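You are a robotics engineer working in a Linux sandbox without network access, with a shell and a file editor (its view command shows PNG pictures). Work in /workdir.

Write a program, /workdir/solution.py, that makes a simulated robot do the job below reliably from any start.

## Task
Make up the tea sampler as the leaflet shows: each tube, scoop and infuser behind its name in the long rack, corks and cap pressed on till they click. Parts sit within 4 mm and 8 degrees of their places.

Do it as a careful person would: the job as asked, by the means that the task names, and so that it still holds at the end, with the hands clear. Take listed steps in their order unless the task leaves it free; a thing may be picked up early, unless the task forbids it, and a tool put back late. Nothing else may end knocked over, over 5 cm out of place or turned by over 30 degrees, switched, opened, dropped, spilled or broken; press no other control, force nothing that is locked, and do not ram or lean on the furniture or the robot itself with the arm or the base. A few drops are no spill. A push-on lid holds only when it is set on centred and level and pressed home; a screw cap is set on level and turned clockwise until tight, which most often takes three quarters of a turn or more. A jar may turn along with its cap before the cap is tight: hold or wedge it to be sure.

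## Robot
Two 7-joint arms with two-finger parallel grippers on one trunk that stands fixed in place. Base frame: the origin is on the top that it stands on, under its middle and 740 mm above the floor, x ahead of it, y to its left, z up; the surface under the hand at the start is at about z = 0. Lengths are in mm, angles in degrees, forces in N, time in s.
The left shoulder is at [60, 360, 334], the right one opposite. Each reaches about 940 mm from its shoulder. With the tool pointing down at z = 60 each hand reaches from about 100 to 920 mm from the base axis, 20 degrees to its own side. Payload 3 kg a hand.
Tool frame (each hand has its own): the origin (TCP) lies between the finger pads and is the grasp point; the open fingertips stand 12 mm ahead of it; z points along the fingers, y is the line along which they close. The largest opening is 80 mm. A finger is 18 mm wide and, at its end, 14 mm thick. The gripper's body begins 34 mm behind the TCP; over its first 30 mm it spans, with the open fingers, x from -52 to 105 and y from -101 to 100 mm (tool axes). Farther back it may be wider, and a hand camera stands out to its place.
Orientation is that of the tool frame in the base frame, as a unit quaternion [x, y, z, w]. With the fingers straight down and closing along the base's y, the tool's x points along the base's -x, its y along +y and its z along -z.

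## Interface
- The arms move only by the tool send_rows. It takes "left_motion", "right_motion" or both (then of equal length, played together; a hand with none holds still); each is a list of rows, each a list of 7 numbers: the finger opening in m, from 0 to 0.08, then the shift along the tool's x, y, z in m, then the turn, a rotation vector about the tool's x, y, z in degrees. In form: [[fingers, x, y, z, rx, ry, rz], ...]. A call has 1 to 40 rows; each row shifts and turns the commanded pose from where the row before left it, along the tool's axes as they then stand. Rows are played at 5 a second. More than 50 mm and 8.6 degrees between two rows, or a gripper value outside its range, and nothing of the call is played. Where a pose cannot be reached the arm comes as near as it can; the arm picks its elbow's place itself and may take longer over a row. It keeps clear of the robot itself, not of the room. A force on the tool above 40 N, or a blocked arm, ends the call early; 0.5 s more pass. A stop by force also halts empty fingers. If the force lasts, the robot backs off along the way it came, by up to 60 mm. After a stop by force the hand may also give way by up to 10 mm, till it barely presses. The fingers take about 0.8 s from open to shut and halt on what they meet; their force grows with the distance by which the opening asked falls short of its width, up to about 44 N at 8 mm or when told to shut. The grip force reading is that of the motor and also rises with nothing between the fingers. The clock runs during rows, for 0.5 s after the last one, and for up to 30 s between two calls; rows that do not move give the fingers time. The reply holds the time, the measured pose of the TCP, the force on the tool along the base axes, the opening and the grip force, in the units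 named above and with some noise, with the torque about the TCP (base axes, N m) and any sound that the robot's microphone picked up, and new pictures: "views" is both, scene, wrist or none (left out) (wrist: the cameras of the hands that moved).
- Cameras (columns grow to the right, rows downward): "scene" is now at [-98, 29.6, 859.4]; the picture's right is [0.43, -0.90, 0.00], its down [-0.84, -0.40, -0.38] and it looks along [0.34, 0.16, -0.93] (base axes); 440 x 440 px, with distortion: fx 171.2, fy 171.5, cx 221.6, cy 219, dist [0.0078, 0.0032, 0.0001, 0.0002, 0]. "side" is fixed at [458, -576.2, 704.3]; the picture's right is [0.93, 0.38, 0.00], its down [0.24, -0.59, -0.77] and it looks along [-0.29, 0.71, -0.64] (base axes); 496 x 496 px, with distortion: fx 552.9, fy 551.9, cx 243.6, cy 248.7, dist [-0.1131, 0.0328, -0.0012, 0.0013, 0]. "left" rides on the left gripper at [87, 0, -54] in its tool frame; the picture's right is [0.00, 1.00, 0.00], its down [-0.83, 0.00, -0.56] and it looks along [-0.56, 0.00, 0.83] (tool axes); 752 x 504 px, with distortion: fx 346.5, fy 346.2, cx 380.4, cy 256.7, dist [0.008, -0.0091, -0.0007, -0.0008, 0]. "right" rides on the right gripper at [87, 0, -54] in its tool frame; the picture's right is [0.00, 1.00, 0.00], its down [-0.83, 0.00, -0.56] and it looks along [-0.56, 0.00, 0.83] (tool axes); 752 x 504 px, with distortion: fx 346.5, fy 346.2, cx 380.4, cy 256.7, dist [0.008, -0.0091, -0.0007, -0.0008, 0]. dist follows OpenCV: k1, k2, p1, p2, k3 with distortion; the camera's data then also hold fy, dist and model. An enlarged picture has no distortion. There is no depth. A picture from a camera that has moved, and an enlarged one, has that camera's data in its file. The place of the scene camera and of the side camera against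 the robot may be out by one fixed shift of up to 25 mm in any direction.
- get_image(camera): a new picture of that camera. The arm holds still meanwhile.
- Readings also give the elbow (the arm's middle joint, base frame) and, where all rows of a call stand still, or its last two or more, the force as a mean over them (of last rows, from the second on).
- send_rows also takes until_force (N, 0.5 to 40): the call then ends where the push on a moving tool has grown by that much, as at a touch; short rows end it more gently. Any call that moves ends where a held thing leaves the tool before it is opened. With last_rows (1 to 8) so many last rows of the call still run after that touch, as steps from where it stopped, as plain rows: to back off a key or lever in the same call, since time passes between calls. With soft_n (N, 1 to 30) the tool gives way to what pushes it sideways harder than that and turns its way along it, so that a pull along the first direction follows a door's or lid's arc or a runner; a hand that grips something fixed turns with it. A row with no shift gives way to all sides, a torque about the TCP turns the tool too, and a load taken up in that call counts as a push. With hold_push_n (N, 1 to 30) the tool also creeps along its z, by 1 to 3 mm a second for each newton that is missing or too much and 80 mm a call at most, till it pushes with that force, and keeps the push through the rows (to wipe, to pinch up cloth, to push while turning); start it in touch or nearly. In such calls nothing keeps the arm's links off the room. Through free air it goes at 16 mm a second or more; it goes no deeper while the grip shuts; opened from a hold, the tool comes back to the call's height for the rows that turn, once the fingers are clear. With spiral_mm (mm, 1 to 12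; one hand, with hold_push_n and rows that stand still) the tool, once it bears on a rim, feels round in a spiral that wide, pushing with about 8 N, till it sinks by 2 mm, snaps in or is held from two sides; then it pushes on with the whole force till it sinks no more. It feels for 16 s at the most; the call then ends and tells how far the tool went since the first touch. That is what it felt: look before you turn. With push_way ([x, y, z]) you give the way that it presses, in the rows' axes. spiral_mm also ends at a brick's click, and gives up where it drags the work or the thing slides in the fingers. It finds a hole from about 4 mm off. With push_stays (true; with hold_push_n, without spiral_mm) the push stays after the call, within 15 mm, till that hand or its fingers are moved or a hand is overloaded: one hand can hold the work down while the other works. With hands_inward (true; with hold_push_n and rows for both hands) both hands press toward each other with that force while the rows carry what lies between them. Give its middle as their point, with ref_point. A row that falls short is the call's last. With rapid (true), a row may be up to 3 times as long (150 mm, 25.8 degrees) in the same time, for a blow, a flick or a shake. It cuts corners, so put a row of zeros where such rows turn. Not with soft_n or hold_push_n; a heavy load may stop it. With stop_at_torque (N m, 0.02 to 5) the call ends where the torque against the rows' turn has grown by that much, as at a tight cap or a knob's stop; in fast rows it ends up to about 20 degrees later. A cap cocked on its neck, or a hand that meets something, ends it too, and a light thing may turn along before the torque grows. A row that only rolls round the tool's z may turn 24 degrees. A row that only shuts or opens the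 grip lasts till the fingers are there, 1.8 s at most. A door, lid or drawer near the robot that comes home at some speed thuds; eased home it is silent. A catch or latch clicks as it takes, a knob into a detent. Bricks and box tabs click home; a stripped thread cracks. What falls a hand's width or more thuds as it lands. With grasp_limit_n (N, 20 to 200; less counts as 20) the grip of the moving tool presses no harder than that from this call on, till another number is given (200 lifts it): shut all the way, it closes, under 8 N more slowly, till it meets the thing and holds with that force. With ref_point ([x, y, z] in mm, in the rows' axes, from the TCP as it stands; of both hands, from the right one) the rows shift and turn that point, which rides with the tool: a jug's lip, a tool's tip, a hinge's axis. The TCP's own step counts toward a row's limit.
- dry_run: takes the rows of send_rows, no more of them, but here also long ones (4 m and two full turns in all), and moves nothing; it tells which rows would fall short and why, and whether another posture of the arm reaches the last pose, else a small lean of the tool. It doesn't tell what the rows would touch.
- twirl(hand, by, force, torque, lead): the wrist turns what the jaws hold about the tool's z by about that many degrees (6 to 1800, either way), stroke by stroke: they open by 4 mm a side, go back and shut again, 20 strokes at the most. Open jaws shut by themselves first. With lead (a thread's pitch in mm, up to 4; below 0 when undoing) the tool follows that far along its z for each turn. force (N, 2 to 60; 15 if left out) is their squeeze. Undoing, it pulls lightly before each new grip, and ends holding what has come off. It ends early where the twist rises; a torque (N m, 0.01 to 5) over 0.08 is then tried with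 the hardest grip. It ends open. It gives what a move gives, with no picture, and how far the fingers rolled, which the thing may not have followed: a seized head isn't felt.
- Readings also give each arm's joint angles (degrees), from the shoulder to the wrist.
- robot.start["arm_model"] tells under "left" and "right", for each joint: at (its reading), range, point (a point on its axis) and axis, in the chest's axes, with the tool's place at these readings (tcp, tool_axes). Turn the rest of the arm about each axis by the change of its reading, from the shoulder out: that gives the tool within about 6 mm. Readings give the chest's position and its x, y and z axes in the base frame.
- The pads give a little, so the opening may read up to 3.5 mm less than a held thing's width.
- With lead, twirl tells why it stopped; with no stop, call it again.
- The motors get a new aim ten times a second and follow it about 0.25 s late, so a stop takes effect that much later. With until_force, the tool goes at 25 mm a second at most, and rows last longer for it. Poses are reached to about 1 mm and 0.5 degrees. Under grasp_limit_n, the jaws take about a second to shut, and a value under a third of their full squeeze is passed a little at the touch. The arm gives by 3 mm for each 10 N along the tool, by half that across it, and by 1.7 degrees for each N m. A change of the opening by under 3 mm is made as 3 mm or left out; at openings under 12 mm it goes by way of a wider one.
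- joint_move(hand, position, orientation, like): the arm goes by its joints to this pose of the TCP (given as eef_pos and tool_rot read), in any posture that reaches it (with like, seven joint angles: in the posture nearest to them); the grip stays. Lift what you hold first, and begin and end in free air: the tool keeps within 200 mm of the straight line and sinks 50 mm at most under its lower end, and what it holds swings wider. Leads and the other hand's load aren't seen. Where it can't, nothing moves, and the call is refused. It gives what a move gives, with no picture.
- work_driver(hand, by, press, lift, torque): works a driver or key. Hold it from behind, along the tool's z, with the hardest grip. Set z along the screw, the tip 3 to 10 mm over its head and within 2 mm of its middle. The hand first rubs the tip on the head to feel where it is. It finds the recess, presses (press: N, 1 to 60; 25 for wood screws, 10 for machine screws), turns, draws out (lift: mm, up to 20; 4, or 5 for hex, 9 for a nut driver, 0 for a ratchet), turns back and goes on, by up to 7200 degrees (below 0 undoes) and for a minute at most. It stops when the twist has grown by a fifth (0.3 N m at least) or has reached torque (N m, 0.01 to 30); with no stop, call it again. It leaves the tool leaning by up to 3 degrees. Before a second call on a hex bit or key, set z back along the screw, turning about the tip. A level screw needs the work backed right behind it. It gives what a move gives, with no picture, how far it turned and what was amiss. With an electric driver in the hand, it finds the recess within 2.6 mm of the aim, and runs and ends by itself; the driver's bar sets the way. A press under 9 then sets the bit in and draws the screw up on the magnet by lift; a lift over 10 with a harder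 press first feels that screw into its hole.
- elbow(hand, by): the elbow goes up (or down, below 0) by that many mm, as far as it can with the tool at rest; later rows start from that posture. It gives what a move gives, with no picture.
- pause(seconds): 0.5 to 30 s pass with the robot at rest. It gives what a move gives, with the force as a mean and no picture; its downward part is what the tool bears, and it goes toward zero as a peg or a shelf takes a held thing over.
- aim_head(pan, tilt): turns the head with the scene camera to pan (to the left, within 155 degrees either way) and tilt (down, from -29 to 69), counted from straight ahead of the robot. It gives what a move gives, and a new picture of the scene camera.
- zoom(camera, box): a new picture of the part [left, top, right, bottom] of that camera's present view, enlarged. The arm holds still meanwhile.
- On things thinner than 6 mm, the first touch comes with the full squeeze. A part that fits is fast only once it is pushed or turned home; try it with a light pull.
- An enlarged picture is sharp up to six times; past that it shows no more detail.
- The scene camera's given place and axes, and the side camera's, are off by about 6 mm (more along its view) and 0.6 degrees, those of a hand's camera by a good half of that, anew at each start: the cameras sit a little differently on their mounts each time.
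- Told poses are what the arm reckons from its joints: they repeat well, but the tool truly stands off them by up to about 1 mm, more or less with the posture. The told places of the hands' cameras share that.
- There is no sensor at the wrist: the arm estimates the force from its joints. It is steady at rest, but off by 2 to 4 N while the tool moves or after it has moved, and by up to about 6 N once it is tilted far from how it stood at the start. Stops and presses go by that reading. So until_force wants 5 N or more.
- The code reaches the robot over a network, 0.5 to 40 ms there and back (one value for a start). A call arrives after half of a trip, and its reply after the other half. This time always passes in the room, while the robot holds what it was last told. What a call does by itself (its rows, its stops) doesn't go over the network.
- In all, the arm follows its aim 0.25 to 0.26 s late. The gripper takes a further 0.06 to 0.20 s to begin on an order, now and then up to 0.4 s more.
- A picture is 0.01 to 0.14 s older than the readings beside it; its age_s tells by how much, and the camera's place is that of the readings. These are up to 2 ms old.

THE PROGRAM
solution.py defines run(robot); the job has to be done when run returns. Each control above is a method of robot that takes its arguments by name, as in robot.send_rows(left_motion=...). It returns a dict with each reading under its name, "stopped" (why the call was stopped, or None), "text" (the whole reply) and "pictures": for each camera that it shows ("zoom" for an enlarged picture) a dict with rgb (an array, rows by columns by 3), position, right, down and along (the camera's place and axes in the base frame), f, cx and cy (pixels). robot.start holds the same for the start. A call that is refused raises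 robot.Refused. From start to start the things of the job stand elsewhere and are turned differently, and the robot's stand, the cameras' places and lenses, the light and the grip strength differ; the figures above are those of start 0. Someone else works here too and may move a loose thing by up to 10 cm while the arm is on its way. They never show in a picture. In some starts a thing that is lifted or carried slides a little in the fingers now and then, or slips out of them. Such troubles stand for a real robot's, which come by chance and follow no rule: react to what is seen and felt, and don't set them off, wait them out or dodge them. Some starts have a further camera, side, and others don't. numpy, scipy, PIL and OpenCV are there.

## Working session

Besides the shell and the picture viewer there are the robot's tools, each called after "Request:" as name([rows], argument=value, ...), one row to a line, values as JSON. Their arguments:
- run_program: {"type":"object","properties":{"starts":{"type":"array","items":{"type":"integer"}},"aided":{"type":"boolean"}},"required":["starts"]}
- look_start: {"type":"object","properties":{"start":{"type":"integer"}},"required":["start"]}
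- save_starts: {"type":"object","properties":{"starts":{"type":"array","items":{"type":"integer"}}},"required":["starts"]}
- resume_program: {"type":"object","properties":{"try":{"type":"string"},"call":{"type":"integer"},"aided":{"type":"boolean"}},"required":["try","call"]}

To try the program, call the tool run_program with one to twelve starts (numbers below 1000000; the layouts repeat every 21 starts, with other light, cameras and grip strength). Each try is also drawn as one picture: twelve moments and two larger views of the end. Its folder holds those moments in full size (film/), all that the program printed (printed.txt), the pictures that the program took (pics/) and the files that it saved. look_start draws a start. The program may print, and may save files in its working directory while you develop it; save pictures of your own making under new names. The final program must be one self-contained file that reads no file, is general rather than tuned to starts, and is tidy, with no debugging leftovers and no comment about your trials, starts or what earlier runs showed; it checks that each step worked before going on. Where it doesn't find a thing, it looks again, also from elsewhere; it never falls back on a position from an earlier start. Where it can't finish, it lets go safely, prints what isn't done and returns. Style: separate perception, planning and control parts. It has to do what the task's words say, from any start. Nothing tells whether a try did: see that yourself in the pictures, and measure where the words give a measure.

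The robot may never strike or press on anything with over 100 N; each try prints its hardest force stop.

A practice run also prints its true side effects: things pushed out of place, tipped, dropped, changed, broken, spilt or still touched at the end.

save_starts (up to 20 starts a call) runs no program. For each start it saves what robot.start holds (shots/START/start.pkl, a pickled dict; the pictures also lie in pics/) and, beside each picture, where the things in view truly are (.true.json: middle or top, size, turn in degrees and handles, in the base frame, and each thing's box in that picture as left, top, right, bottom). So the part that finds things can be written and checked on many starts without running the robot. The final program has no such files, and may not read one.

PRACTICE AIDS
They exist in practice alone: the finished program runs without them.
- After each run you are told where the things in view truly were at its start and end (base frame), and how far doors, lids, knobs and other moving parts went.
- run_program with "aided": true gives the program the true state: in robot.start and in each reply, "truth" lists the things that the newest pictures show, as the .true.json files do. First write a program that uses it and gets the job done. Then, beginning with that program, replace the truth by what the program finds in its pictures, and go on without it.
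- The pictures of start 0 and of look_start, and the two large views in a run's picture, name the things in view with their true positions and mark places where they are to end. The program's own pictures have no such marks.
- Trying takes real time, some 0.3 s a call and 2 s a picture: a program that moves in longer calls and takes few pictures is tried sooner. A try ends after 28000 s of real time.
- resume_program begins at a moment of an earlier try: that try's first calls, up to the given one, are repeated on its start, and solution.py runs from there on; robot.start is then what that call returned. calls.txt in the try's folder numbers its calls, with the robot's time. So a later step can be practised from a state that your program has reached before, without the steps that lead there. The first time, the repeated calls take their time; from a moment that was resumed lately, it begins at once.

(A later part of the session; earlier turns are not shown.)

```bash
cd /workdir && cat dev/src/15_shapes.py dev/src/20_find.py
```

```text
# ======================================================================== perception: the things' shapes

TEAS = ("mint", "rose", "chamomile", "lavender", "marigold", "cornflower", "rosehip", "cinnamon")
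RACK_TOP, RACK_FLOOR, STAND_TOP, STAND_FLOOR = 42.0, 12.0, 25.0, 6.0
HOLES = {"scoop": (-163.0, 6.5), **{tea: (36.0 * i - 126, 13.5) for i, tea in enumerate(TEAS)},
         "infuser": (163.0, 9.5)}  # place along the rack and radius
BAND_RADIUS, BAND_LOW, BAND_HIGH = 13.3, 70.2, 81.8
# Radius and height of the corners of a stopper's head and plug.
CORK_HEAD = np.array([(10.5, 12.0), (12.4, 13.0), (13.2, 15.0), (13.2, 24.5), (12.9, 25.7), (12.0, 26.7), (10.7, 27.0)])
CORK_PLUG = np.array([(9.7, 0.0), (10.75, 1.2), (10.75, 24.0)])
CAP_HEAD = np.array([(9.7, 9.0), (10.5, 10.0), (10.5, 23.5), (10.1, 24.8), (9.2, 25.7), (8.0, 26.0)])
CAP_PLUG = np.array([(6.3, 0.0), (7.0, 1.0), (7.0, 24.0)])


def pad_outline():
    """The dark pads of the open fingers, in the tool frame."""
    lines = []
    for s in (-1, 1):
        lines += [Outline.line([9, s * 49.5, -2.5], [9, s * 49.5, 8], [0, s, 0], 12),
                  Outline.line([7, s * 48.6, -5.3], [-7, s * 48.6, -5.3], [0, s, 0], 12),
                  Outline.line([9, s * 41.5, 9.7], [9, s * 47.5, 9.7], [0, 0, 1], 6),
                  Outline.line([-9, s * 41.5, -5.15], [-9, s * 46, -5.15], [0, 0, -1], 4),
                  Outline.line([-9, s * 40.3, -3.5], [-9, s * 40.3, -1], [0, -s, 0], 3)]
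    return Outline.join(lines)


def holes_outline(names, count=20):
    """The rims of these holes, in the rack's frame."""
    return Outline.join([Outline.circle(np.array([HOLES[name][0], 0, RACK_TOP]), HOLES[name][1] - 0.1, count)
                         for name in names])


def facing(eye, radius):
    """Bearing of the eye from an upright cylinder, and the half angle of the side that it sees, in radians."""
    return np.arctan2(eye[1], eye[0]), np.arccos(min(radius / max(norm(eye[:2]), 1e-6), 1.0))


def arc(radius, z, angles, lighter):
    """Part of a level circle; `lighter` is (outward, upward)."""
    out = np.stack([np.cos(angles), np.sin(angles), 0 * angles], 1)
    return Outline(radius * out + z * UP, np.cross(UP, out), lighter[0] * out + lighter[1] * UP)


def flanks(eye, radius, low, high, count, dark_inside=True):
    """The two sides of an upright cylinder as seen from `eye`."""
    bearing, half = facing(eye, radius)
    lines = []
    for angle in (bearing - half, bearing + half):
        out = np.array([np.cos(angle), np.sin(angle), 0])
        lines.append(Outline.line(radius * out + low * UP, radius * out + high * UP, out if dark_inside else -out, count))
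    return Outline.join(lines)


def band_outline(eye):
    """A tube's white paper band, in the tube's frame."""
    bearing, half = facing(eye, BAND_RADIUS)
    angles = bearing + 0.93 * half * np.linspace(-1, 1, 21)
    return Outline.join([arc(BAND_RADIUS, BAND_LOW, angles, (0, 1)), arc(BAND_RADIUS, BAND_HIGH, angles, (0, -1)),
                         flanks(eye, BAND_RADIUS, BAND_LOW + 1.5, BAND_HIGH - 1.5, 6, dark_inside=False)])


def silhouette(eye, profile, centre, count=48):
    """The edge of a dark, convex, turned body as seen from `eye`, at even angles about a point inside it."""
    depth = norm(eye - centre)
    sight = (eye - centre) / depth
    aside = np.cross(sight, UP) + [0, 1e-9, 0]
    plane = np.array([aside, np.cross(sight, aside)]) / norm(aside)
    body = np.concatenate([ring(radius, z, 48) for radius, z in profile]) - centre
    flat = body @ plane.T * (depth / (depth - body @ sight))[:, None]
    rays, normals = ring(1, 0, count)[:, :2], ring(1, 0, 180)[:, :2]
    lengths = (flat @ normals.T).max(0) / np.maximum(rays @ normals.T, 1e-6)
    out = normals[lengths.argmin(1)] @ plane
    return Outline(centre + lengths.min(1)[:, None] * rays @ plane, np.cross(sight, out), out)


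def stopper_outline(head, plug, dark_plug):
    """The outline of a stopper's dark head and of what shows of its plug, in the stopper's frame."""
    def outline(eye):
        centre = 17.0 * UP
        wide, narrow = silhouette(eye, head, centre), silhouette(eye, plug, centre)
        beyond = norm(narrow.points - centre) > norm(wide.points - centre)
        wide.points[beyond], wide.along[beyond], wide.lighter[beyond] = (
            narrow.points[beyond], narrow.along[beyond], narrow.lighter[beyond] * dark_plug)
        return wide
    return outline


def looks_in(eye, height):
    """Whether the eye is high enough to see into an opening at this height."""
    return eye[2] - height > 0.4 * norm(eye[:2])


def scoop_outline(eye):
    """The edge of the scoop's dark hollow, in the scoop's frame: its mouth faces x. It shows only from above."""
    points = ring(11.5, 0, 48)
    out = points / 11.5
    points[:, 2] = np.minimum(119.2 - 2.39 * points[:, 0], 108.0)
    along = np.roll(points, -1, 0) - np.roll(points, 1, 0)
    return Outline(points, along / norm(along)[:, None], out * looks_in(eye, 108))


def infuser_outline(eye):
    """The edge of the infuser's dark bore, in the infuser's frame."""
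    rim = Outline.circle(100 * UP, 7.5)
    return replace(rim, lighter=rim.lighter * looks_in(eye, 100))


def seen_from(view, shape, position, axes):
    """The outline `shape(eye)` of a thing with this pose."""
    return shape((view.position - position) @ axes).placed(position, axes)


def calibrate(views, rack_pose):
    """How a hand's camera sits on its mount, from the open fingers' pads and several views of the empty rack.

    The fit's values are the mount, the rack's pose, and small shifts for what the arm reckons amiss.
    """
    pads, holes = pad_outline(), holes_outline(TEAS, 12)
    fingers = copy.copy(views[0])
    fingers.grey = np.median([view.grey for view in views], 0).astype(np.float32)
    fingers.free = np.ones_like(fingers.free)
    on_fingers = Outline.join([pads] * 3).placed(fingers.tcp, fingers.tool_axes)

    def pads_only(values, view):
        view.set_mount(values)
        return on_fingers

    spread = [4, 4, 7, 0.3, 0.3, 0.3]
    mount = max((fit_outline([fingers], pads_only, [*shift, 0, 0, 0], spread, (14, 8, 4, 2), faint=6)
                 for shift in itertools.product((0, -3.5, 3.5, -7, 7), (0, -3.5, 3.5, -7, 7), (0, -7, 7))),
                key=lambda fit: fit.support).values

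    def model(values, view):
        view.set_mount(values[:6])
        if view is fingers:
            return on_fingers
        wobble = values[10:].reshape(-1, 3)[views.index(view)]
        return holes.placed(at_height(values[6:8], values[9]) + wobble, turn_z(values[8]))

    fit = fit_outline([fingers] + views, model, np.r_[mount, rack_pose, np.zeros(1 + 3 * len(views))],
                      spread + [10, 10, 3, 0.7] + [0.4] * 3 * len(views), (12, 9, 6, 4, 3, 2, 2))
    for view in views:
        view.set_mount(fit.values[:6])
    return fit


def right_way_round(views, pose):
    """The rack's pose with its x towards the wider end hole."""
    ends = holes_outline(("scoop", "infuser"), 30)
    fits = [fit_outline(views, lambda values, view: ends.placed(at_height(values, 0), turn_z(values[2])),
                        np.add(pose, [0, 0, turn]), [0.3, 0.3, 0.1], (2, 2)) for turn in (0, 180)]
    note("way round", [round(fit.support, 2) for fit in fits])
    return np.array([pose[0], pose[1], wrap(pose[2] + 180 * (fits[1].support > fits[0].support))])


# ======================================================================== perception: finding things on the table

TABLE = np.array([[-30.0, -800.0], [650.0, 830.0]])  # the corners of the area that is searched
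TEA_TINTS = {"mint": (-0.35, -0.20), "rose": (0.25, 0.45), "chamomile": (-0.05, -0.27), "lavender": (-0.05, 0.72),
             "marigold": (0.30, -0.49), "cornflower": (-0.38, 0.84), "rosehip": (0.63, 0.15), "cinnamon": (0.16, 0.06)}
CORK_TINT, CAP_TINT = (0.13, 0.07), (-0.20, 0.36)  # all against the table's tint


def stamp(shape, yaw, pitch, reach):
    """The pattern `shape(x, y)` turned by yaw, as a kernel for plans."""
    spots = grid_of(np.array([[-reach] * 2, [reach + 1] * 2], float), pitch) @ turn_z(yaw)[:2, :2]
    return shape(spots[..., 0], spots[..., 1]).astype(np.float32)


def peaks(score, grid, floor, apart):
    """The cells of the local maxima above `floor`, best first."""
    size = 2 * int(apart / (grid[1, 0, 0] - grid[0, 0, 0])) + 1
    found = []
    for cell in sorted(map(tuple, np.argwhere((score > floor) & (score == ndimage.maximum_filter(score, size)))),
                       key=lambda cell: -score[cell]):
        if all(norm(grid[cell] - grid[other]) > apart for other in found):
            found.append(cell)
    return found


class Ground:
    """Where the table is bare, and where it is white; whatever else lies on it counts as a low obstacle."""
    PITCH, HEIGHT = 2.5, 40.0

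    def __init__(self, views):
        self.grid = grid_of(TABLE, self.PITCH)
        plans = [view.plan(self.grid, 0.0) for view in views]
        white = sum(shown & (colours.min(2) > 0.55 * (colours.max(2) + 30)) for colours, shown in plans)
        self.white = white / np.maximum(sum(shown for _, shown in plans), 1)
        self.bare, self.known = np.zeros((2,) + self.white.shape, bool)
        self.update(views, [])

    def update(self, views, blocks):
        """Takes in more views, and known things: what lies close round those is their shadow, not an obstacle."""
        for view in views:
            colours, shown = view.plan(self.grid, 0.0)
            self.bare |= shown & (norm(tint(colours) - view.wood) < 0.08)
        for block in blocks:
            self.known |= block.distance(np.pad(self.grid, ((0, 0), (0, 0), (0, 1)), constant_values=6.0)) < 22
        free = ndimage.binary_closing(self.bare) | self.known
        self.room = self.PITCH * ndimage.distance_transform_edt(np.pad(free, 1))[1:-1, 1:-1]

    def cells(self, points):
        cells = np.round((points[..., :2] - TABLE[0]) / self.PITCH).astype(int).clip(0, np.array(self.bare.shape) - 1)
        return cells[..., 0], cells[..., 1]

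    def free_around(self, spot, beside_things):
        """Whether the table is bare all round this spot or, if `beside_things` will do, taken by known things."""
        cells = self.cells(np.concatenate([ring(radius, 0) for radius in (20, 24, 28)])[:, :2] + spot[:2])
        return (self.bare[cells] | (self.known[cells] & beside_things)).mean() > 0.75

    def distance(self, points):
        return np.hypot(self.room[self.cells(points)], np.maximum(points[..., 2] - self.HEIGHT, 0))


def find_leaflets(ground):
    """A block for each leaflet: an A3 sheet that leans back at 60 degrees from a white edge on the table."""
    def strip(at, low, high):
        return lambda x, y: ((np.abs(x - at) < 12) & (np.abs(y) >= low) & (np.abs(y) < high)) / (24 * 420 / pitch ** 2)

    pitch, yaws = 2 * ground.PITCH, np.arange(-40.0, 41, 2)
    grid, white, bare = (plan[::2, ::2].astype(np.float32) for plan in (ground.grid, ground.white, ground.bare))
    scores = []
    for yaw in yaws:
        paper, beside, ahead, table = (
            cv2.filter2D(plan, -1, stamp(shape, yaw, pitch, 260), borderType=cv2.BORDER_REPLICATE)
            for plan, shape in ((white, strip(14, 0, 210)), (white, strip(14, 210, 250)),
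                                (white, strip(-14, 0, 210)), (bare, strip(-14, 0, 210))))
        scores.append((paper - ahead - beside) * (table > 0.6))
    blocks = []
    for cell in peaks(np.max(scores, 0), grid, 0.55, 300):
        axes = turn_z(yaws[np.argmax(scores, 0)[cell]]) @ turn_by([0, 30, 0])
        blocks.append(Block(at_height(grid[cell], 0) + axes @ [70, 0, 100], (75, 213, 200), axes))
    return blocks


def find_rack(views, pitch=4.0):
    """Pose (x, y, yaw) of the rack, a dark bar with a row of darker holes, or None. Its x points to the infuser."""
    def rack(x, y):
        off = np.hypot(x % 36 - 18, y)
        hole, between = (np.abs(x) < 144) & (off < 11), (np.abs(x) < 150) & (np.abs(y) < 20) & (off > 15)
        bar, table = (np.abs(x) < 180) & (np.abs(y) < 40), (np.abs(x) < 180) & (np.abs(np.abs(y) - 60) < 10)
        return sum(light / light.sum() - dark / dark.sum() for light, dark in ((between, hole), (table, bar)))

    grid = grid_of(TABLE, pitch)
    plans = [view.plan(grid, RACK_TOP) for view in views]
    count = sum(shown for _, shown in plans)
    level = sum(np.log(colour[..., 0] + 10) * shown for colour, shown in plans) / np.maximum(count, 1)
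    level = np.where(count > 0, level, np.median(level[count > 0]) - 0.5).astype(np.float32)
    guesses = []
    for yaw in np.arange(-180.0, 0, 2.5):
        score = cv2.filter2D(level, -1, stamp(rack, yaw, pitch, 196))
        guesses.append((score.max(), *grid.reshape(-1, 2)[score.argmax()], yaw))
    _, x, y, yaw = max(guesses)
    rims = holes_outline(HOLES)
    fits = [fit_outline(views, lambda pose, view: rims.placed(at_height(pose, 0), turn_z(pose[2])),
                        [x + shift * np.cos(np.radians(yaw)), y + shift * np.sin(np.radians(yaw)), way],
                        [6, 6, 2], (6, 4, 3, 3)) for way in (yaw, yaw + 180) for shift in (-36, 0, 36)]
    best = max(fits, key=lambda fit: fit.support)
    return best.values if best.support > 0.2 else None


def probe(view, spots, pattern):
    """Colours at a pattern of points (towards the camera, aside, up) about each spot, and where all are shown."""
    towards = view.position[:2] - spots
    towards /= np.maximum(norm(towards), 1e-6)[:, None]
    xy = spots[:, None] + pattern[:, :1] * towards[:, None] + pattern[:, 1:2] * (towards[:, None, ::-1] * [-1, 1])
    colours, shown = view.colours(np.concatenate([xy, np.broadcast_to(pattern[:, 2:], xy.shape[:2] + (1,))], -1))
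    return colours, shown.all(1)


def fan(radius, z, angles):
    """Pattern points on a level circle; angle 0 is towards the camera."""
    angles = np.radians(angles)
    return np.stack([radius * np.cos(angles), radius * np.sin(angles), np.full(len(angles), float(z))], 1)


def score_map(views, grid, height, rate, share):
    """For each spot the mean of its best marks `rate(view, spots)`, from this share of the views that show it."""
    spots = grid.reshape(-1, 2)
    marks = np.full((len(views), len(spots)), np.nan)
    for row, view in zip(marks, views):
        seen = view.plan(grid, height)[1].ravel()
        row[seen] = rate(view, spots[seen])
    used = np.maximum(np.ceil(share * np.isfinite(marks).sum(0)), 2)
    ranked = -np.sort(-np.nan_to_num(marks).clip(0), 0)
    return ((ranked * (np.arange(len(views))[:, None] < used)).sum(0) / used).reshape(grid.shape[:2])


def rate_head(radius):
    """Marks for a stopper's dark head of this radius on the light table."""
    inside = np.concatenate([fan(0.72 * radius, 26, np.arange(0, 360, 45)), fan(radius, 16, [-35, 0, 35])])
    outside = fan(radius + 4.5, 26, np.linspace(75, 285, 9))

    def rate(view, spots):
        colours, shown = probe(view, spots, np.concatenate([inside, outside]))
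        dark, light = np.split(colours[..., 1] + 5, [len(inside)], 1)
        return np.where(shown, 1 - np.sort(dark, 1)[:, -2] / np.sort(light, 1)[:, 2], np.nan)
    return rate


def rate_band(view, spots):
    """Marks for the white band of a tube in a stand: paler than what is below, above and beside it."""
    z = STAND_FLOOR + (BAND_LOW + BAND_HIGH) / 2
    pattern = [fan(BAND_RADIUS, z + up, np.arange(-60, 61, 20)) for up in (0, -16, 17)] + [fan(21, z, [-75, 75])]
    colours, shown = probe(view, spots, np.concatenate(pattern))
    band, below, above, beside = np.split(colours.min(2), [7, 14, 21], 1)
    marks = np.sort((band - np.maximum(below, above)) / (band + 40), 1)[:, 1:].clip(-0.2, 0.5).mean(1)
    marks *= (5 * np.median(band / (colours[:, :7].max(2) + 10), 1) - 1.25).clip(0, 1)
    level = np.median(band, 1)
    marks = np.minimum(marks, (level - beside.max(1)) / (level + 40) + 0.15)
    return np.where(shown & (norm(view.position[:2] - spots) > 0.2 * (view.position[2] - z)), marks, np.nan)


def stand_places(pose, side):
    """The feet of a stand's four tubes and of its tool; `side` is where the back tube stands."""
    places = np.array([[0, -58, 0], [0, 0, 0], [0, 58, 0], [68, 58 * side, 0], [68, 0, 0]], float)
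    return places @ turn_z(pose[2]).T + at_height(pose, STAND_FLOOR)


def find_stands(views, pitch=2.5):
    """The two stands, by the bands of their tubes: for each its pose and side, as `stand_places` takes them."""
    grid = grid_of(TABLE, pitch)
    marks = np.sqrt(ndimage.maximum_filter(score_map(views, grid, STAND_FLOOR + BAND_HIGH, rate_band, 0.6), 3))
    best, how = np.zeros(marks.shape), np.zeros(marks.shape + (2,))
    for side in (1, -1):
        for yaw in np.arange(-180.0, 180, 2):
            shifts = np.round(stand_places([0, 0, yaw], side)[:4, :2] / pitch).astype(int)
            score = np.mean([np.roll(marks, -shift, (0, 1)) for shift in shifts], 0) ** 2
            how[score > best] = yaw, side
            best = np.maximum(best, score)
    stands = []
    for cell in peaks(best, grid, 0.12, 150)[:2]:
        yaw, side = how[cell]

        def bands(pose, view, side=side):
            return Outline.join([seen_from(view, band_outline, foot, np.eye(3)) for foot in stand_places(pose, side)[:4]])

        stands.append((fit_outline(views, bands, [*grid[cell], yaw], [4, 4, 3], (4, 3, 2, 2), "white").values, side))
    return stands


def tint_at(views, centre, radius):
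    """The tint, against the table's, of a level disc, in the views that look down on it most steeply."""
    disc = np.concatenate([ring(radius * share, 0, 12) for share in (0.35, 0.7, 1.0)]) + centre
    tints = []
    for view in sorted(views, key=lambda view: norm((view.position - centre)[:2])):
        colours, shown = view.colours(disc)
        if shown.all():
            tints.append(tint(np.median(colours, 0)) - view.wood)
    return np.mean(tints[:2], 0) if tints else np.full(2, 9.0)


def name_teas(views, feet):
    """Which tea each tube holds: {tea: foot}. A tube whose colour fits none is left out."""
    seen = np.array([tint_at(views, foot + 71 * UP, 6) for foot in feet]).reshape(-1, 2)
    misfit = norm(seen[:, None] - np.array([TEA_TINTS[tea] for tea in TEAS]))
    return {TEAS[j]: feet[i] for i, j in zip(*linear_sum_assignment(misfit ** 2)) if misfit[i, j] < 0.25}


def find_stoppers(views, ground):
    """("cork" or "cap", spot) of what may be stoppers on the table, the clearest first."""
    grid = grid_of(TABLE, 3.0)
    score = np.maximum(*(score_map(views, grid, 26, rate_head(radius), 0.7) for radius in (13.5, 10.5)))
    found = []
    for cell in peaks(score, grid, 0.1, 18):
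        if ground.free_around(grid[cell], True):
            cork, cap = norm(tint_at(views, at_height(grid[cell], 22), 5) - [CORK_TINT, CAP_TINT])
            if min(cork, cap) < 0.2:
                found.append(("cork" if cork < cap else "cap", grid[cell]))
    return found
```

```bash
cd /workdir && cat dev/src/25_scene.py dev/src/30_arm.py dev/src/35_route.py
```

```text
# ======================================================================== perception: what is known of the scene

@dataclass(eq=False)
class Kind:
    """A kind of part. Heights count from its foot."""
    height: float
    radius: float
    opaque: float  # it hides what is behind it up to this height
    grip: float  # where the TCP takes it
    outline: callable
    image: str  # the picture's channel in which its outline stands out
    plug: float = 0.0  # how deep it goes into what it stoppers


TUBE = Kind(100.0, 13.0, BAND_HIGH, 90.0, band_outline, "white")
KINDS = {**{tea: TUBE for tea in TEAS},
         "scoop": Kind(108.0, 13.5, 108.0, 89.0, scoop_outline, "grey"),
         "infuser": Kind(100.0, 9.0, 100.0, 90.0, infuser_outline, "grey"),
         "cork": Kind(27.0, 13.5, 27.0, 24.0, stopper_outline(CORK_HEAD, CORK_PLUG, False), "yellow", 11.0),
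         "cap": Kind(26.0, 10.5, 26.0, 20.0, stopper_outline(CAP_HEAD, CAP_PLUG, True), "warmth", 9.0)}
ROBOT_BLOCKS = (
    [Block(np.array([60.0, y, 65]), (0, 0, 65), radius=62) for y in (-360, 360)]
    + [Block(np.array([60.0, y, 0]), (0, 0, 10), radius=78) for y in (-360, 360)]
    + [Block(np.array([-25.0, y, 20]), (40, 60, 40), radius=32) for y in (-360, 360)]
    + [Block(np.array([0.0, 0, 0]), (0, 0, 40), radius=52), Block(np.array([-15.0, 0, 85]), (82, 26, 10), radius=6),
       Block(np.array([-60.0, 0, 475]), (12, 8, 385), turn_by([0, -8.5, 0]), 10),
       Block(np.array([-110.0, 0, 860]), (0, 0, 0), radius=90)])
# The robot keeps these balls (x, y, z, radius) about a hand out of a wide zone round the foot of each arm.
ZONES = {hand: [Block(np.array([63.0, 354.5 * side, 0]), (0, 0, 123), radius=radius) for side, radius in ((own, 100), (-own, 107))]
         for hand, own in zip(HANDS, (1, -1))}
ZONE_BALLS = np.array([(2, 39, -8, 17.5), (2, -39, -8, 17.5), (1, 80.5, -49, 21), (1, -80.5, -49, 21), (84, 0, -71, 21.5),
                       (-46, 0, -56, 10), (0, 63, -115, 32), (0, -63, -115, 32)])
TOP = Block(np.array([300.0, 0, -100]), (900, 1500, 100))
WALL = Block(np.array([880.0, 0, 0]), (200, 1500, 1500))
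LOW_AIR = Block(np.array([300.0, 0, 0]), (900, 1500, 130))  # all that stands on the table, but for the leaflets
ANY_LEAFLET = Block(np.array([680.0, 0, 0]), (200, 1500, 270))


@dataclass(eq=False)
class Place:
    """Where a part is, or is to go: in or over a hole of the rack, in a stand, or on the table."""
    foot: np.ndarray
    yaw: float = 0.0  # where the scoop's mouth faces, or where a lying part's top points
    hole: str = None
    depth: float = 0.0  # how far under a rim the foot is
    lying: bool = False

    @property
    def axes(self):
        return turn_z(self.yaw) @ turn_by([0, 90 * self.lying, 0])


@dataclass(eq=False)
class Part:
    name: str
    place: Place
    loose: bool = False  # a stopper that is in its place but has not clicked

    @property
    def kind(self):
        return KINDS[self.name]

    @property
    def middle(self):
        return self.place.foot + self.place.axes[:, 2] * self.kind.height / 2

    def body(self, height):
        foot, axes, radius = self.place.foot, self.place.axes, self.kind.radius + 0.5
        if self.place.lying:
            return Block(foot + axes[:, 2] * height / 2, (radius, radius, height / 2), axes)
        return Can(foot, foot[2], foot[2] + height, radius)


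class Scene:
    def __init__(self):
        self.rack, self.ground, self.parts = None, None, []
        self.stands, self.leaflets = [], [ANY_LEAFLET]
        self.barred = []  # (hand, tcp, axes) that the robot would not go to

    def seat(self, hole, stopper=None):
        """The place in this hole of the rack or, for a stopper, on what stands in it."""
        rim, depth = (RACK_FLOOR + 100, KINDS[stopper].plug) if stopper else (RACK_TOP, RACK_TOP - RACK_FLOOR)
        foot = turn_z(self.rack[2]) @ [HOLES[hole][0], 0, 0] + at_height(self.rack, rim - depth)
        return Place(foot, self.rack[2] - 90, hole, depth)

    def at(self, hole, stopper=False):
        """The part that stands in this hole, or the stopper on it, or None."""
        return next((part for part in self.parts if part.place.hole == hole and bool(part.kind.plug) == stopper), None)

    def named(self, name):
        return [part for part in self.parts if part.name == name]

    def missing(self):
        """The names of the parts that are yet to be found."""
        return [name for name in KINDS if len(self.named(name)) < (len(TEAS) if name == "cork" else 1)]

    def move_rack(self, pose):
        """Takes the rack, and what stands in it, to be at this pose."""
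        turn = turn_z(pose[2] - self.rack[2])
        for part in self.parts:
            if part.place.hole:
                part.place.foot = turn @ (part.place.foot - at_height(self.rack, 0)) + at_height(pose, 0)
                part.place.yaw += pose[2] - self.rack[2]
        self.rack = np.array(pose)

    def furniture(self):
        centre, axes = at_height(self.rack, 0), turn_z(self.rack[2])
        return [TOP, WALL, Block(centre, (182, 24, RACK_TOP), axes), Block(centre, (188, 45, 6), axes),
                *self.stands, *self.leaflets]

    def solids(self, without=None):
        return self.furniture() + [part.body(part.kind.height) for part in self.parts if part is not without]

    def screens(self, without=None):
        return self.furniture()[1:] + ROBOT_BLOCKS + [part.body(part.kind.opaque) for part in self.parts if part is not without]

    def airspace(self):
        """What a travelling arm keeps clear of."""
        return [LOW_AIR, WALL, *self.leaflets]


def locate(views, kind, place, screens, reach):
    """Where a part near `place` is in the views, and the share of its outline that shows there.

    `reach` is how many mm from `place` its edges are sought.
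    """
    def placed(values):
        return replace(place, foot=values[:3], yaw=values[3])

    def outline(values, view):
        return seen_from(view, kind.outline, values[:3], placed(values).axes)

    guess = np.array([*place.foot, place.yaw])
    seen = {view: in_sight(view.position, outline(guess, view).points, screens) for view in views}
    views = [view for view in views if seen[view].any()]
    if not views:
        return place, 0.0
    reaches = np.maximum(np.array([reach, 0.9]) * views[-1].scale(place.foot + kind.grip * UP), [3.0, 2.0])
    fit = fit_outline(views, lambda values, view: outline(values, view).where(seen[view]), guess,
                      [4.0, 4.0, 0.7, 15.0 if place.lying else 1.0], np.geomspace(*reaches, 4), kind.image)
    return placed(fit.values), fit.support


def locate_rack(views, scene, hole, screens):
    """The rack's pose by the rims of this empty hole and those near it, and the share of them that shows there."""
    near = [name for name in HOLES if not scene.at(name) and abs(HOLES[name][0] - HOLES[hole][0]) < 80]
    rims = Outline.join([holes_outline([hole], 40), holes_outline(near)])
    rims.points[:, 0] -= HOLES[hole][0]
    guess = np.array([*scene.seat(hole).foot[:2], 0.0, scene.rack[2]])

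    def outline(values):
        return rims.placed(values[:3], turn_z(values[3]))

    seen = {view: in_sight(view.position, outline(guess).points, screens) for view in views}
    fit = fit_outline(views, lambda values, view: outline(values).where(seen[view]), guess, [3, 3, 0.7, 0.2], (7, 4, 2, 2))
    yaw = fit.values[3]
    return np.r_[fit.values[:2] - turn_z(yaw)[:2, 0] * HOLES[hole][0], yaw], fit.support


def read_stands(views, scene):
    """Enters the stands, their tubes and their tools into the scene."""
    stands = find_stands(views)
    places = [stand_places(*stand) for stand in stands]
    scene.stands = [Block(at_height((feet[1] + feet[4]) / 2, 0), (57, 82, STAND_TOP), turn_z(pose[2]))
                    for (pose, _), feet in zip(stands, places)]
    teas = name_teas(views, [foot for feet in places for foot in feet[:4]])
    scene.parts = [Part(tea, Place(foot, depth=STAND_TOP - STAND_FLOOR)) for tea, foot in teas.items()]
    if len(stands) == 2:
        tools = [Place(feet[4], pose[2] + 180, depth=STAND_TOP - STAND_FLOOR)
                 for (pose, _), feet in zip(stands, places)]
        tools.sort(key=lambda place: tint_at(views, place.foot + 100 * UP, 6) @ [-1, 1])  # wood first, then steel
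        scene.parts += [Part(name, place) for name, place in zip(("scoop", "infuser"), tools)]


def settle_stopper(views, kind, spot, screens):
    """How a stopper near this spot stands or lies on the table, and the share of its outline that shows so."""
    upright = locate(views, kind, Place(at_height(spot, 0)), screens, 4.0)
    if upright[1] > 0.85:
        return upright
    guesses = [Place(at_height(spot, kind.radius) - 15 * turn_z(yaw)[:, 0], yaw, lying=True) for yaw in range(0, 360, 30)]
    lying = max((locate(views, kind, guess, screens, 5.0) for guess in guesses), key=lambda found: found[1])
    return lying if lying[1] > upright[1] + 0.05 else upright


def read_stoppers(views, scene):
    """Enters the corks and the cap on the table into the scene, in place of those known before."""
    scene.parts = [part for part in scene.parts if part.place.hole or not part.kind.plug]
    solids, screens = scene.solids() + ROBOT_BLOCKS, scene.screens()
    scene.ground.update(views, scene.solids()[2:] + ROBOT_BLOCKS)
    spots = [(name, spot) for name, spot in find_stoppers(views, scene.ground)
             if least_distance(at_height(spot, 20)[None], solids) > 10]
    for in_the_open, enough in ((True, 0.55), (False, 0.77)):
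        found = [(name, *settle_stopper(views, KINDS[name], spot, screens)) for name, spot in spots
                 if name in scene.missing() and scene.ground.free_around(spot, False) == in_the_open]
        for name, place, support in sorted(found, key=lambda entry: -entry[2]):
            if support > enough and name in scene.missing():
                scene.parts.append(Part(name, place))
    scene.ground.update([], scene.solids()[2:])


# ======================================================================== planning: the arms

# The left arm is the mirror image of the right one. Joint angles are the robot's readings.
SHOULDER = np.array([60.0, -360.0, 334.0])
MIRROR = {"left": np.array([1.0, -1.0, 1.0]), "right": np.ones(3)}
UPPER_ARM, FOREARM, ELBOW_OFFSET, WRIST_OFFSET, WRIST_TO_TCP = 316.0, 384.0, 82.5, 88.0, 207.0
LINKS = [(0, 0, 0), (0, 0, -1), (0, UPPER_ARM, 1), (ELBOW_OFFSET, 0, 1),
         (-ELBOW_OFFSET, FOREARM, -1), (0, 0, 1), (WRIST_OFFSET, 0, 1)]  # offset, length, quarter twists
JOINT_SIGN = np.array([1, 1, 1, -1, 1, -1, 1])
JOINT_ZERO = np.array([0, 0, 0, 0, 0, 180, 0])
JOINT_LOW = np.array([-164.0, -99, -164, 6, -164, -33, -209])
JOINT_HIGH = np.array([164.0, 99, 164, 174, 164, 179, 119])

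# Balls (link, x, y, z, radius) that cover an arm; link 7 is the tool.
BALLS = np.array(
    [(0, 0, 0, -170, 56), (0, 0, 0, -130, 56), (0, 0, -20, -85, 56), (0, 0, -50, -45, 56), (0, 0, -74, 0, 56),
     (0, 0, -30, 0, 56), (1, 0, 0, 30, 56), (1, 0, 0, 74, 56), (1, 0, -45, 50, 56), (1, 0, -85, 20, 56),
     (1, 0, -130, 0, 56), (1, 0, -170, 0, 56), (2, 0, 0, -100, 56), (2, 15, 10, -65, 56), (2, 50, 35, -30, 55),
     (2, 82, 56, 0, 56), (2, 82, 20, 0, 56), (3, 0, 0, 20, 56), (3, 0, 0, 56, 56), (3, -45, 35, 35, 55),
     (3, -75, 70, 8, 56), (3, -82, 105, 0, 56), (4, 0, 0, -225, 56), (4, 0, 15, -195, 52), (4, 0, 55, -165, 38),
     (4, 0, 78, -130, 32), (4, 0, 88, -95, 32), (4, 0, 92, -60, 35), (4, 0, 82, 0, 50), (4, 0, 35, 0, 50),
     (5, 0, 0, 8, 50), (5, 45, 10, 3, 50), (5, 88, -10, 0, 46), (5, 88, 38, 0, 46), (6, 0, 0, 68, 46)]
    + [(7, 0, y, z, 27) for y in (-80, -40, 0, 40, 80) for z in (-56, -88)]
    + [(7, 0, -70, -122, 24), (7, 0, 70, -122, 24), (7, -36, 0, -60, 26), (7, 90, 0, -58, 22), (7, 55, 0, -78, 14),
       (7, 0, -50, -20, 16), (7, 0, 50, -20, 16), (7, 0, -47, 3, 11), (7, 0, 47, 3, 11)], float)
BALL_LINK = BALLS[:, 0].astype(int)
ON_TOOL = BALL_LINK == 7
SELF_PAIRS = np.array([(i, j) for i, a in enumerate(BALL_LINK) for j, b in enumerate(BALL_LINK)
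                       if (a <= 1 and b >= 4 and j > 23) or (a in (2, 3) and b == 7) or (a == 4 and b == 7)]).T


def link_frames(hand, joints):
    """Frames (..., 8, 4, 4) of the seven links and the tool."""
    q = np.radians(np.asarray(joints, float) * JOINT_SIGN + JOINT_ZERO)
    frame = np.broadcast_to(np.eye(4), q.shape[:-1] + (4, 4)).copy()
    frame[..., :3, 3] = SHOULDER
    frames = []
    for i, (offset, length, sa) in enumerate(LINKS):
        ca, c, s = 1 - abs(sa), np.cos(q[..., i]), np.sin(q[..., i])
        step = np.zeros_like(frame)
        step[..., 0, 0], step[..., 0, 1] = c, -s
        step[..., 1, 0], step[..., 1, 1] = s * ca, c * ca
        step[..., 2, 0], step[..., 2, 1] = s * sa, c * sa
        step[..., 1:3, 2] = -sa, ca
        step[..., 3] = offset, -sa * length, ca * length, 1
        frame = frame @ step
        frames.append(frame)
    to_tool = np.diag([-1.0, -MIRROR[hand][1], 1.0, 1.0])
    to_tool[2, 3] = WRIST_TO_TCP
    frames = np.stack(frames + [frame @ to_tool], -3)
    frames[..., :3, :] *= MIRROR[hand][:, None]
    return frames


def tool_pose(hand, joints):
    frame = link_frames(hand, joints)[..., 7, :, :]
    return frame[..., :3, 3], frame[..., :3, :3]


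def ball_centres(frames):
    own = frames[..., BALL_LINK, :3, :]
    return (own[..., :3] @ BALLS[:, 1:4, None])[..., 0] + own[..., 3]


def postures(hand, position, axes, step=4.0):
    """All postures within the joint ranges that give this tool pose, by steps of the last joint."""
    flip = MIRROR[hand]
    position, axes = position * flip, axes * flip[:, None] * flip
    q7 = np.radians(np.arange(JOINT_LOW[6] + 1, JOINT_HIGH[6], step))
    x6 = np.outer(-np.cos(q7), axes[:, 0]) + np.outer(np.sin(q7), axes[:, 1])
    z6 = np.cross(axes[:, 2], x6)
    span = SHOULDER - (position - WRIST_TO_TCP * axes[:, 2] - WRIST_OFFSET * x6)
    d = norm(span)
    back = span / d[:, None]
    upper, fore = np.hypot(UPPER_ARM, ELBOW_OFFSET), np.hypot(FOREARM, ELBOW_OFFSET)
    e1 = z6 - dot(back, z6)[:, None] * back
    with np.errstate(invalid="ignore", divide="ignore"):
        at_shoulder = np.arccos((d * d + upper ** 2 - fore ** 2) / (2 * d * upper)) + np.arctan(ELBOW_OFFSET / UPPER_ARM)
        at_wrist = np.arccos((d * d + fore ** 2 - upper ** 2) / (2 * d * fore)) + np.arctan(ELBOW_OFFSET / FOREARM)
        swivel = np.arccos(-dot(back, z6) / np.tan(at_wrist) / norm(e1))[:, None]
        e1 = e1 / norm(e1)[:, None]
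    a, b = at_shoulder[:, None], at_wrist[:, None]
    found = []
    for side in (1, -1):
        out = np.cos(swivel) * e1 + side * np.sin(swivel) * np.cross(back, e1)
        z5 = -np.cos(b) * back - np.sin(b) * out
        z3, x3 = -np.cos(a) * back + np.sin(a) * out, -np.sin(a) * back - np.cos(a) * out
        z4, x5 = np.cross(x3, z3), np.cross(z5, z6)
        q5 = np.arctan2(-dot(x5, z4), dot(x5, np.cross(z5, z4)))
        q6 = (1.5 * np.pi - np.arctan2(dot(x6, z5), dot(x6, x5))) % (2 * np.pi) - np.pi / 2
        for facing in (1, -1):
            q1 = np.arctan2(facing * z3[:, 1], facing * z3[:, 0])
            q2 = facing * np.arccos(np.clip(z3[:, 2], -1, 1))
            z2 = np.stack([-np.sin(q1), np.cos(q1), 0 * q1], -1)
            q3 = np.arctan2(dot(x3, z2), dot(x3, np.cross(z2, z3)))
            found.append(np.stack([q1, q2, q3, at_shoulder + at_wrist, q5, q6, q7], -1))
    found = np.degrees(np.concatenate(found))
    return found[joint_margin(found) >= 0]


def joint_margin(joints):
    return np.minimum(joints - JOINT_LOW, JOINT_HIGH - joints).min(-1)


def jacobian(hand, frames):
    """Tool speed (m, rad) for each radian of a joint."""
    axis = frames[..., :7, :3, 2] * (JOINT_SIGN * MIRROR[hand][1])[:, None]
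    lever = (frames[..., 7:, :3, 3] - frames[..., :7, :3, 3]) / 1000
    return np.concatenate([np.cross(axis, lever), axis], -1).swapaxes(-1, -2)


def least_step(jac, error):
    gram = jac @ jac.swapaxes(-1, -2) + 1e-5 * np.eye(jac.shape[-2])
    return np.degrees(jac.swapaxes(-1, -2) @ np.linalg.solve(gram, error[..., None]))[..., 0]


def follow(hand, joints, position, axes, step=20.0):
    """Postures (steps, n, 7) along a straight line to a pose, as the robot picks them when it plays rows."""
    joints = np.atleast_2d(joints).astype(float)
    start, start_axes = tool_pose(hand, joints[0])
    turn = turn_of(axes @ start_axes.T)
    count = int(max(norm(position - start) / step, norm(turn) / 6)) + 1
    path = []
    for t in np.linspace(0, 1, count + 1)[1:]:
        aim, aim_axes = start + t * (position - start), turn_by(t * turn) @ start_axes
        for _ in range(2):
            frames = link_frames(hand, joints)
            twist = np.cross(frames[:, 7, :3, :3].swapaxes(1, 2), aim_axes.T).sum(1) / 2
            error = np.concatenate([(aim - frames[:, 7, :3, 3]) / 1000, twist], -1)
            joints = joints + least_step(jacobian(hand, frames), error)
        path.append(joints)


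# ======================================================================== planning: postures and routes

@dataclass
class Load:
    """What a hand carries: balls (x, y, z, radius) and its upward axis in the tool frame, and the tilt it bears."""
    balls: np.ndarray
    axis: np.ndarray
    tilt: float


class Space:
    """The room as one arm meets it."""
    WRIST_SLACK = 22.0  # the balls of forearm and hand overlap before the real links touch

    def __init__(self, hand, other_joints, blocks, load=None):
        self.hand, self.load = hand, load
        self.blocks = blocks
        self.other = ball_centres(link_frames(other_hand(hand), other_joints))

    def clearance(self, joints, hand_too=True):
        """Least gap of each posture to the robot itself and the room; `hand_too` tests the hand against the room."""
        joints = np.atleast_2d(joints)
        frames = link_frames(self.hand, joints)
        centres, radius = ball_centres(frames), BALLS[:, 4]
        i, j = SELF_PAIRS
        slack = self.WRIST_SLACK * (BALL_LINK[i] == 4)
        gap = (norm(centres[:, i] - centres[:, j]) - radius[i] - radius[j] + slack).min(1)
        moving = BALL_LINK >= 2
        centres, radius, on_tool = centres[:, moving], radius[moving], ON_TOOL[moving]
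        if self.load and hand_too:
            carried = self.load.balls[:, :3] @ frames[:, 7, :3, :3].swapaxes(1, 2) + frames[:, 7:, :3, 3]
            centres, radius = np.concatenate([centres, carried], 1), np.r_[radius, self.load.balls[:, 3]]
        squares = dot(centres, centres)[..., None] + dot(self.other, self.other) - 2 * centres @ self.other.T
        gap = np.minimum(gap, (np.sqrt(np.maximum(squares, 0)) - radius[:, None] - BALLS[:, 4]).min((1, 2)) - 8)
        if not hand_too:
            centres, radius = centres[:, ~on_tool], radius[~on_tool]
        for block in ROBOT_BLOCKS + ZONES[self.hand] + self.blocks:
            gap = np.minimum(gap, (block.distance(centres) - radius).min(1))
        return gap

    def comfort(self, path, hand_too=True):
        """For paths (steps, n, 7): 1 far from joint stops, singular postures and obstacles, 0 or less if unusable."""
        flat = path.reshape(-1, 7)
        jac = jacobian(self.hand, link_frames(self.hand, flat)) * np.array([1, 1, 1, 0.3, 0.3, 0.3])[:, None]
        agility = np.sqrt(np.maximum(np.linalg.eigvalsh(jac @ jac.swapaxes(1, 2))[:, 0], 0))
        marks = np.minimum.reduce([(joint_margin(flat) - 1) / 14, (agility - 0.012) / 0.05,
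                                   (self.clearance(flat, hand_too) - 5) / 35])
        return np.minimum(marks, 1).reshape(path.shape[:-1]).min(0)

    def tilt(self, joints):
        return np.degrees(np.arccos(np.clip((tool_pose(self.hand, joints)[1] @ self.load.axis)[..., 2], -1, 1)))

    def levelled(self, joints):
        """The nearest posture that holds the load upright."""
        for _ in range(6):
            frames = link_frames(self.hand, joints)
            twist = np.cross(frames[7, :3, :3] @ self.load.axis, UP)
            joints = joints + least_step(jacobian(self.hand, frames)[3:5], twist[:2])
            joints = np.clip(joints, JOINT_LOW + 3, JOINT_HIGH - 3)
        return joints

    def leg(self, a, b, need, depth=3):
        """Postures that lead from a to b by straight joint moves, or None. `need(joints)` is the gap to keep."""
        line = np.linspace(a, b, int(np.abs(b - a).max() / 2.5) + 3)
        frames = link_frames(self.hand, line)
        tcp, elbow = frames[:, 7, :3, 3], frames[:, 3, :3, 3]
        tipped = self.load and self.tilt(line).max() > self.load.tilt
        swings = (norm(tcp - np.linspace(tcp[0], tcp[-1], len(tcp))).max() > 130
                  or tcp[:, 2].min() < min(tcp[0, 2], tcp[-1, 2]) - 35
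                  or elbow[0, 2] - elbow[-1, 2] > 50)  # the robot would choose a posture with a higher elbow
        if not tipped and not swings:
            return [b] if (self.clearance(line) >= need(line)).all() else None
        if depth == 0:
            return None
        middle = self.levelled((a + b) / 2) if tipped else (a + b) / 2
        first = self.leg(a, middle, need, depth - 1)
        second = first and self.leg(middle, b, need, depth - 1)
        return second and first + second

    def route(self, start, goal, rng, detour=False, gap=25.0):
        """Postures that lead from start to goal with a gap to everything, or None. A `detour` is not the direct way."""
        ends = np.array([start, goal])
        end_gaps = self.clearance(ends) - 3

        def need(line):
            away = np.abs(line[:, None] - ends).max(-1)
            return np.minimum((end_gaps + 0.5 * np.maximum(away - 6, 0)).min(1), gap)

        found = None if detour else self.leg(start, goal, need)
        for count in (150, 600, 1500):
            found = found or self.search(np.concatenate([ends, self.stopovers(ends, count, gap, rng)]), need)
        return found

    def stopovers(self, ends, count, gap, rng):
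        """Free postures scattered around the line between two postures, and close around each."""
        t = np.clip(rng.uniform(-0.3, 1.3, (3 * count, 1)), 0, 1)
        spread = rng.uniform(5, 25 + count / 15, (3 * count, 1))
        joints = ends[0] + t * (ends[1] - ends[0]) + spread * rng.normal(size=(3 * count, 7))
        joints = np.clip(joints, JOINT_LOW + 4, JOINT_HIGH - 4)
        if self.load:
            joints = np.array([self.levelled(q) for q in joints])
            joints = joints[self.tilt(joints) < self.load.tilt / 2]
        return joints[self.clearance(joints) > gap + 5][:count]

    def search(self, nodes, need):
        """Shortest route from node 0 to node 1; legs are only tested once a candidate route uses them."""
        length = norm((nodes[:, None] - nodes) * [1.2, 1.2, 1, 1, 0.6, 0.6, 0.3])
        cost, legs = 20 + length * (1 + length / 200), {(0, 1): None}
        for _ in range(120):
            total, before = dijkstra(cost, indices=0, return_predecessors=True)
            if total[1] > 1e5:
                return None
            chain = [1]
            while chain[0] != 0:
                chain.insert(0, before[chain[0]])
            steps = list(zip(chain, chain[1:]))
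            for a, b in steps:
                if (a, b) not in legs:
                    legs[a, b] = self.leg(nodes[a], nodes[b], need)
                if legs[a, b] is None:
                    cost[a, b] = cost[b, a] = 1e6
            if all(legs[step] for step in steps):
                return [q for step in steps for q in legs[step]]
        return None


def other_hand(hand):
    return HANDS[hand == HANDS[0]]


def joint_distance(a, b):
    return norm((a - b) * [1.2, 1.2, 1, 1, 0.7, 0.7, 0.4])
```

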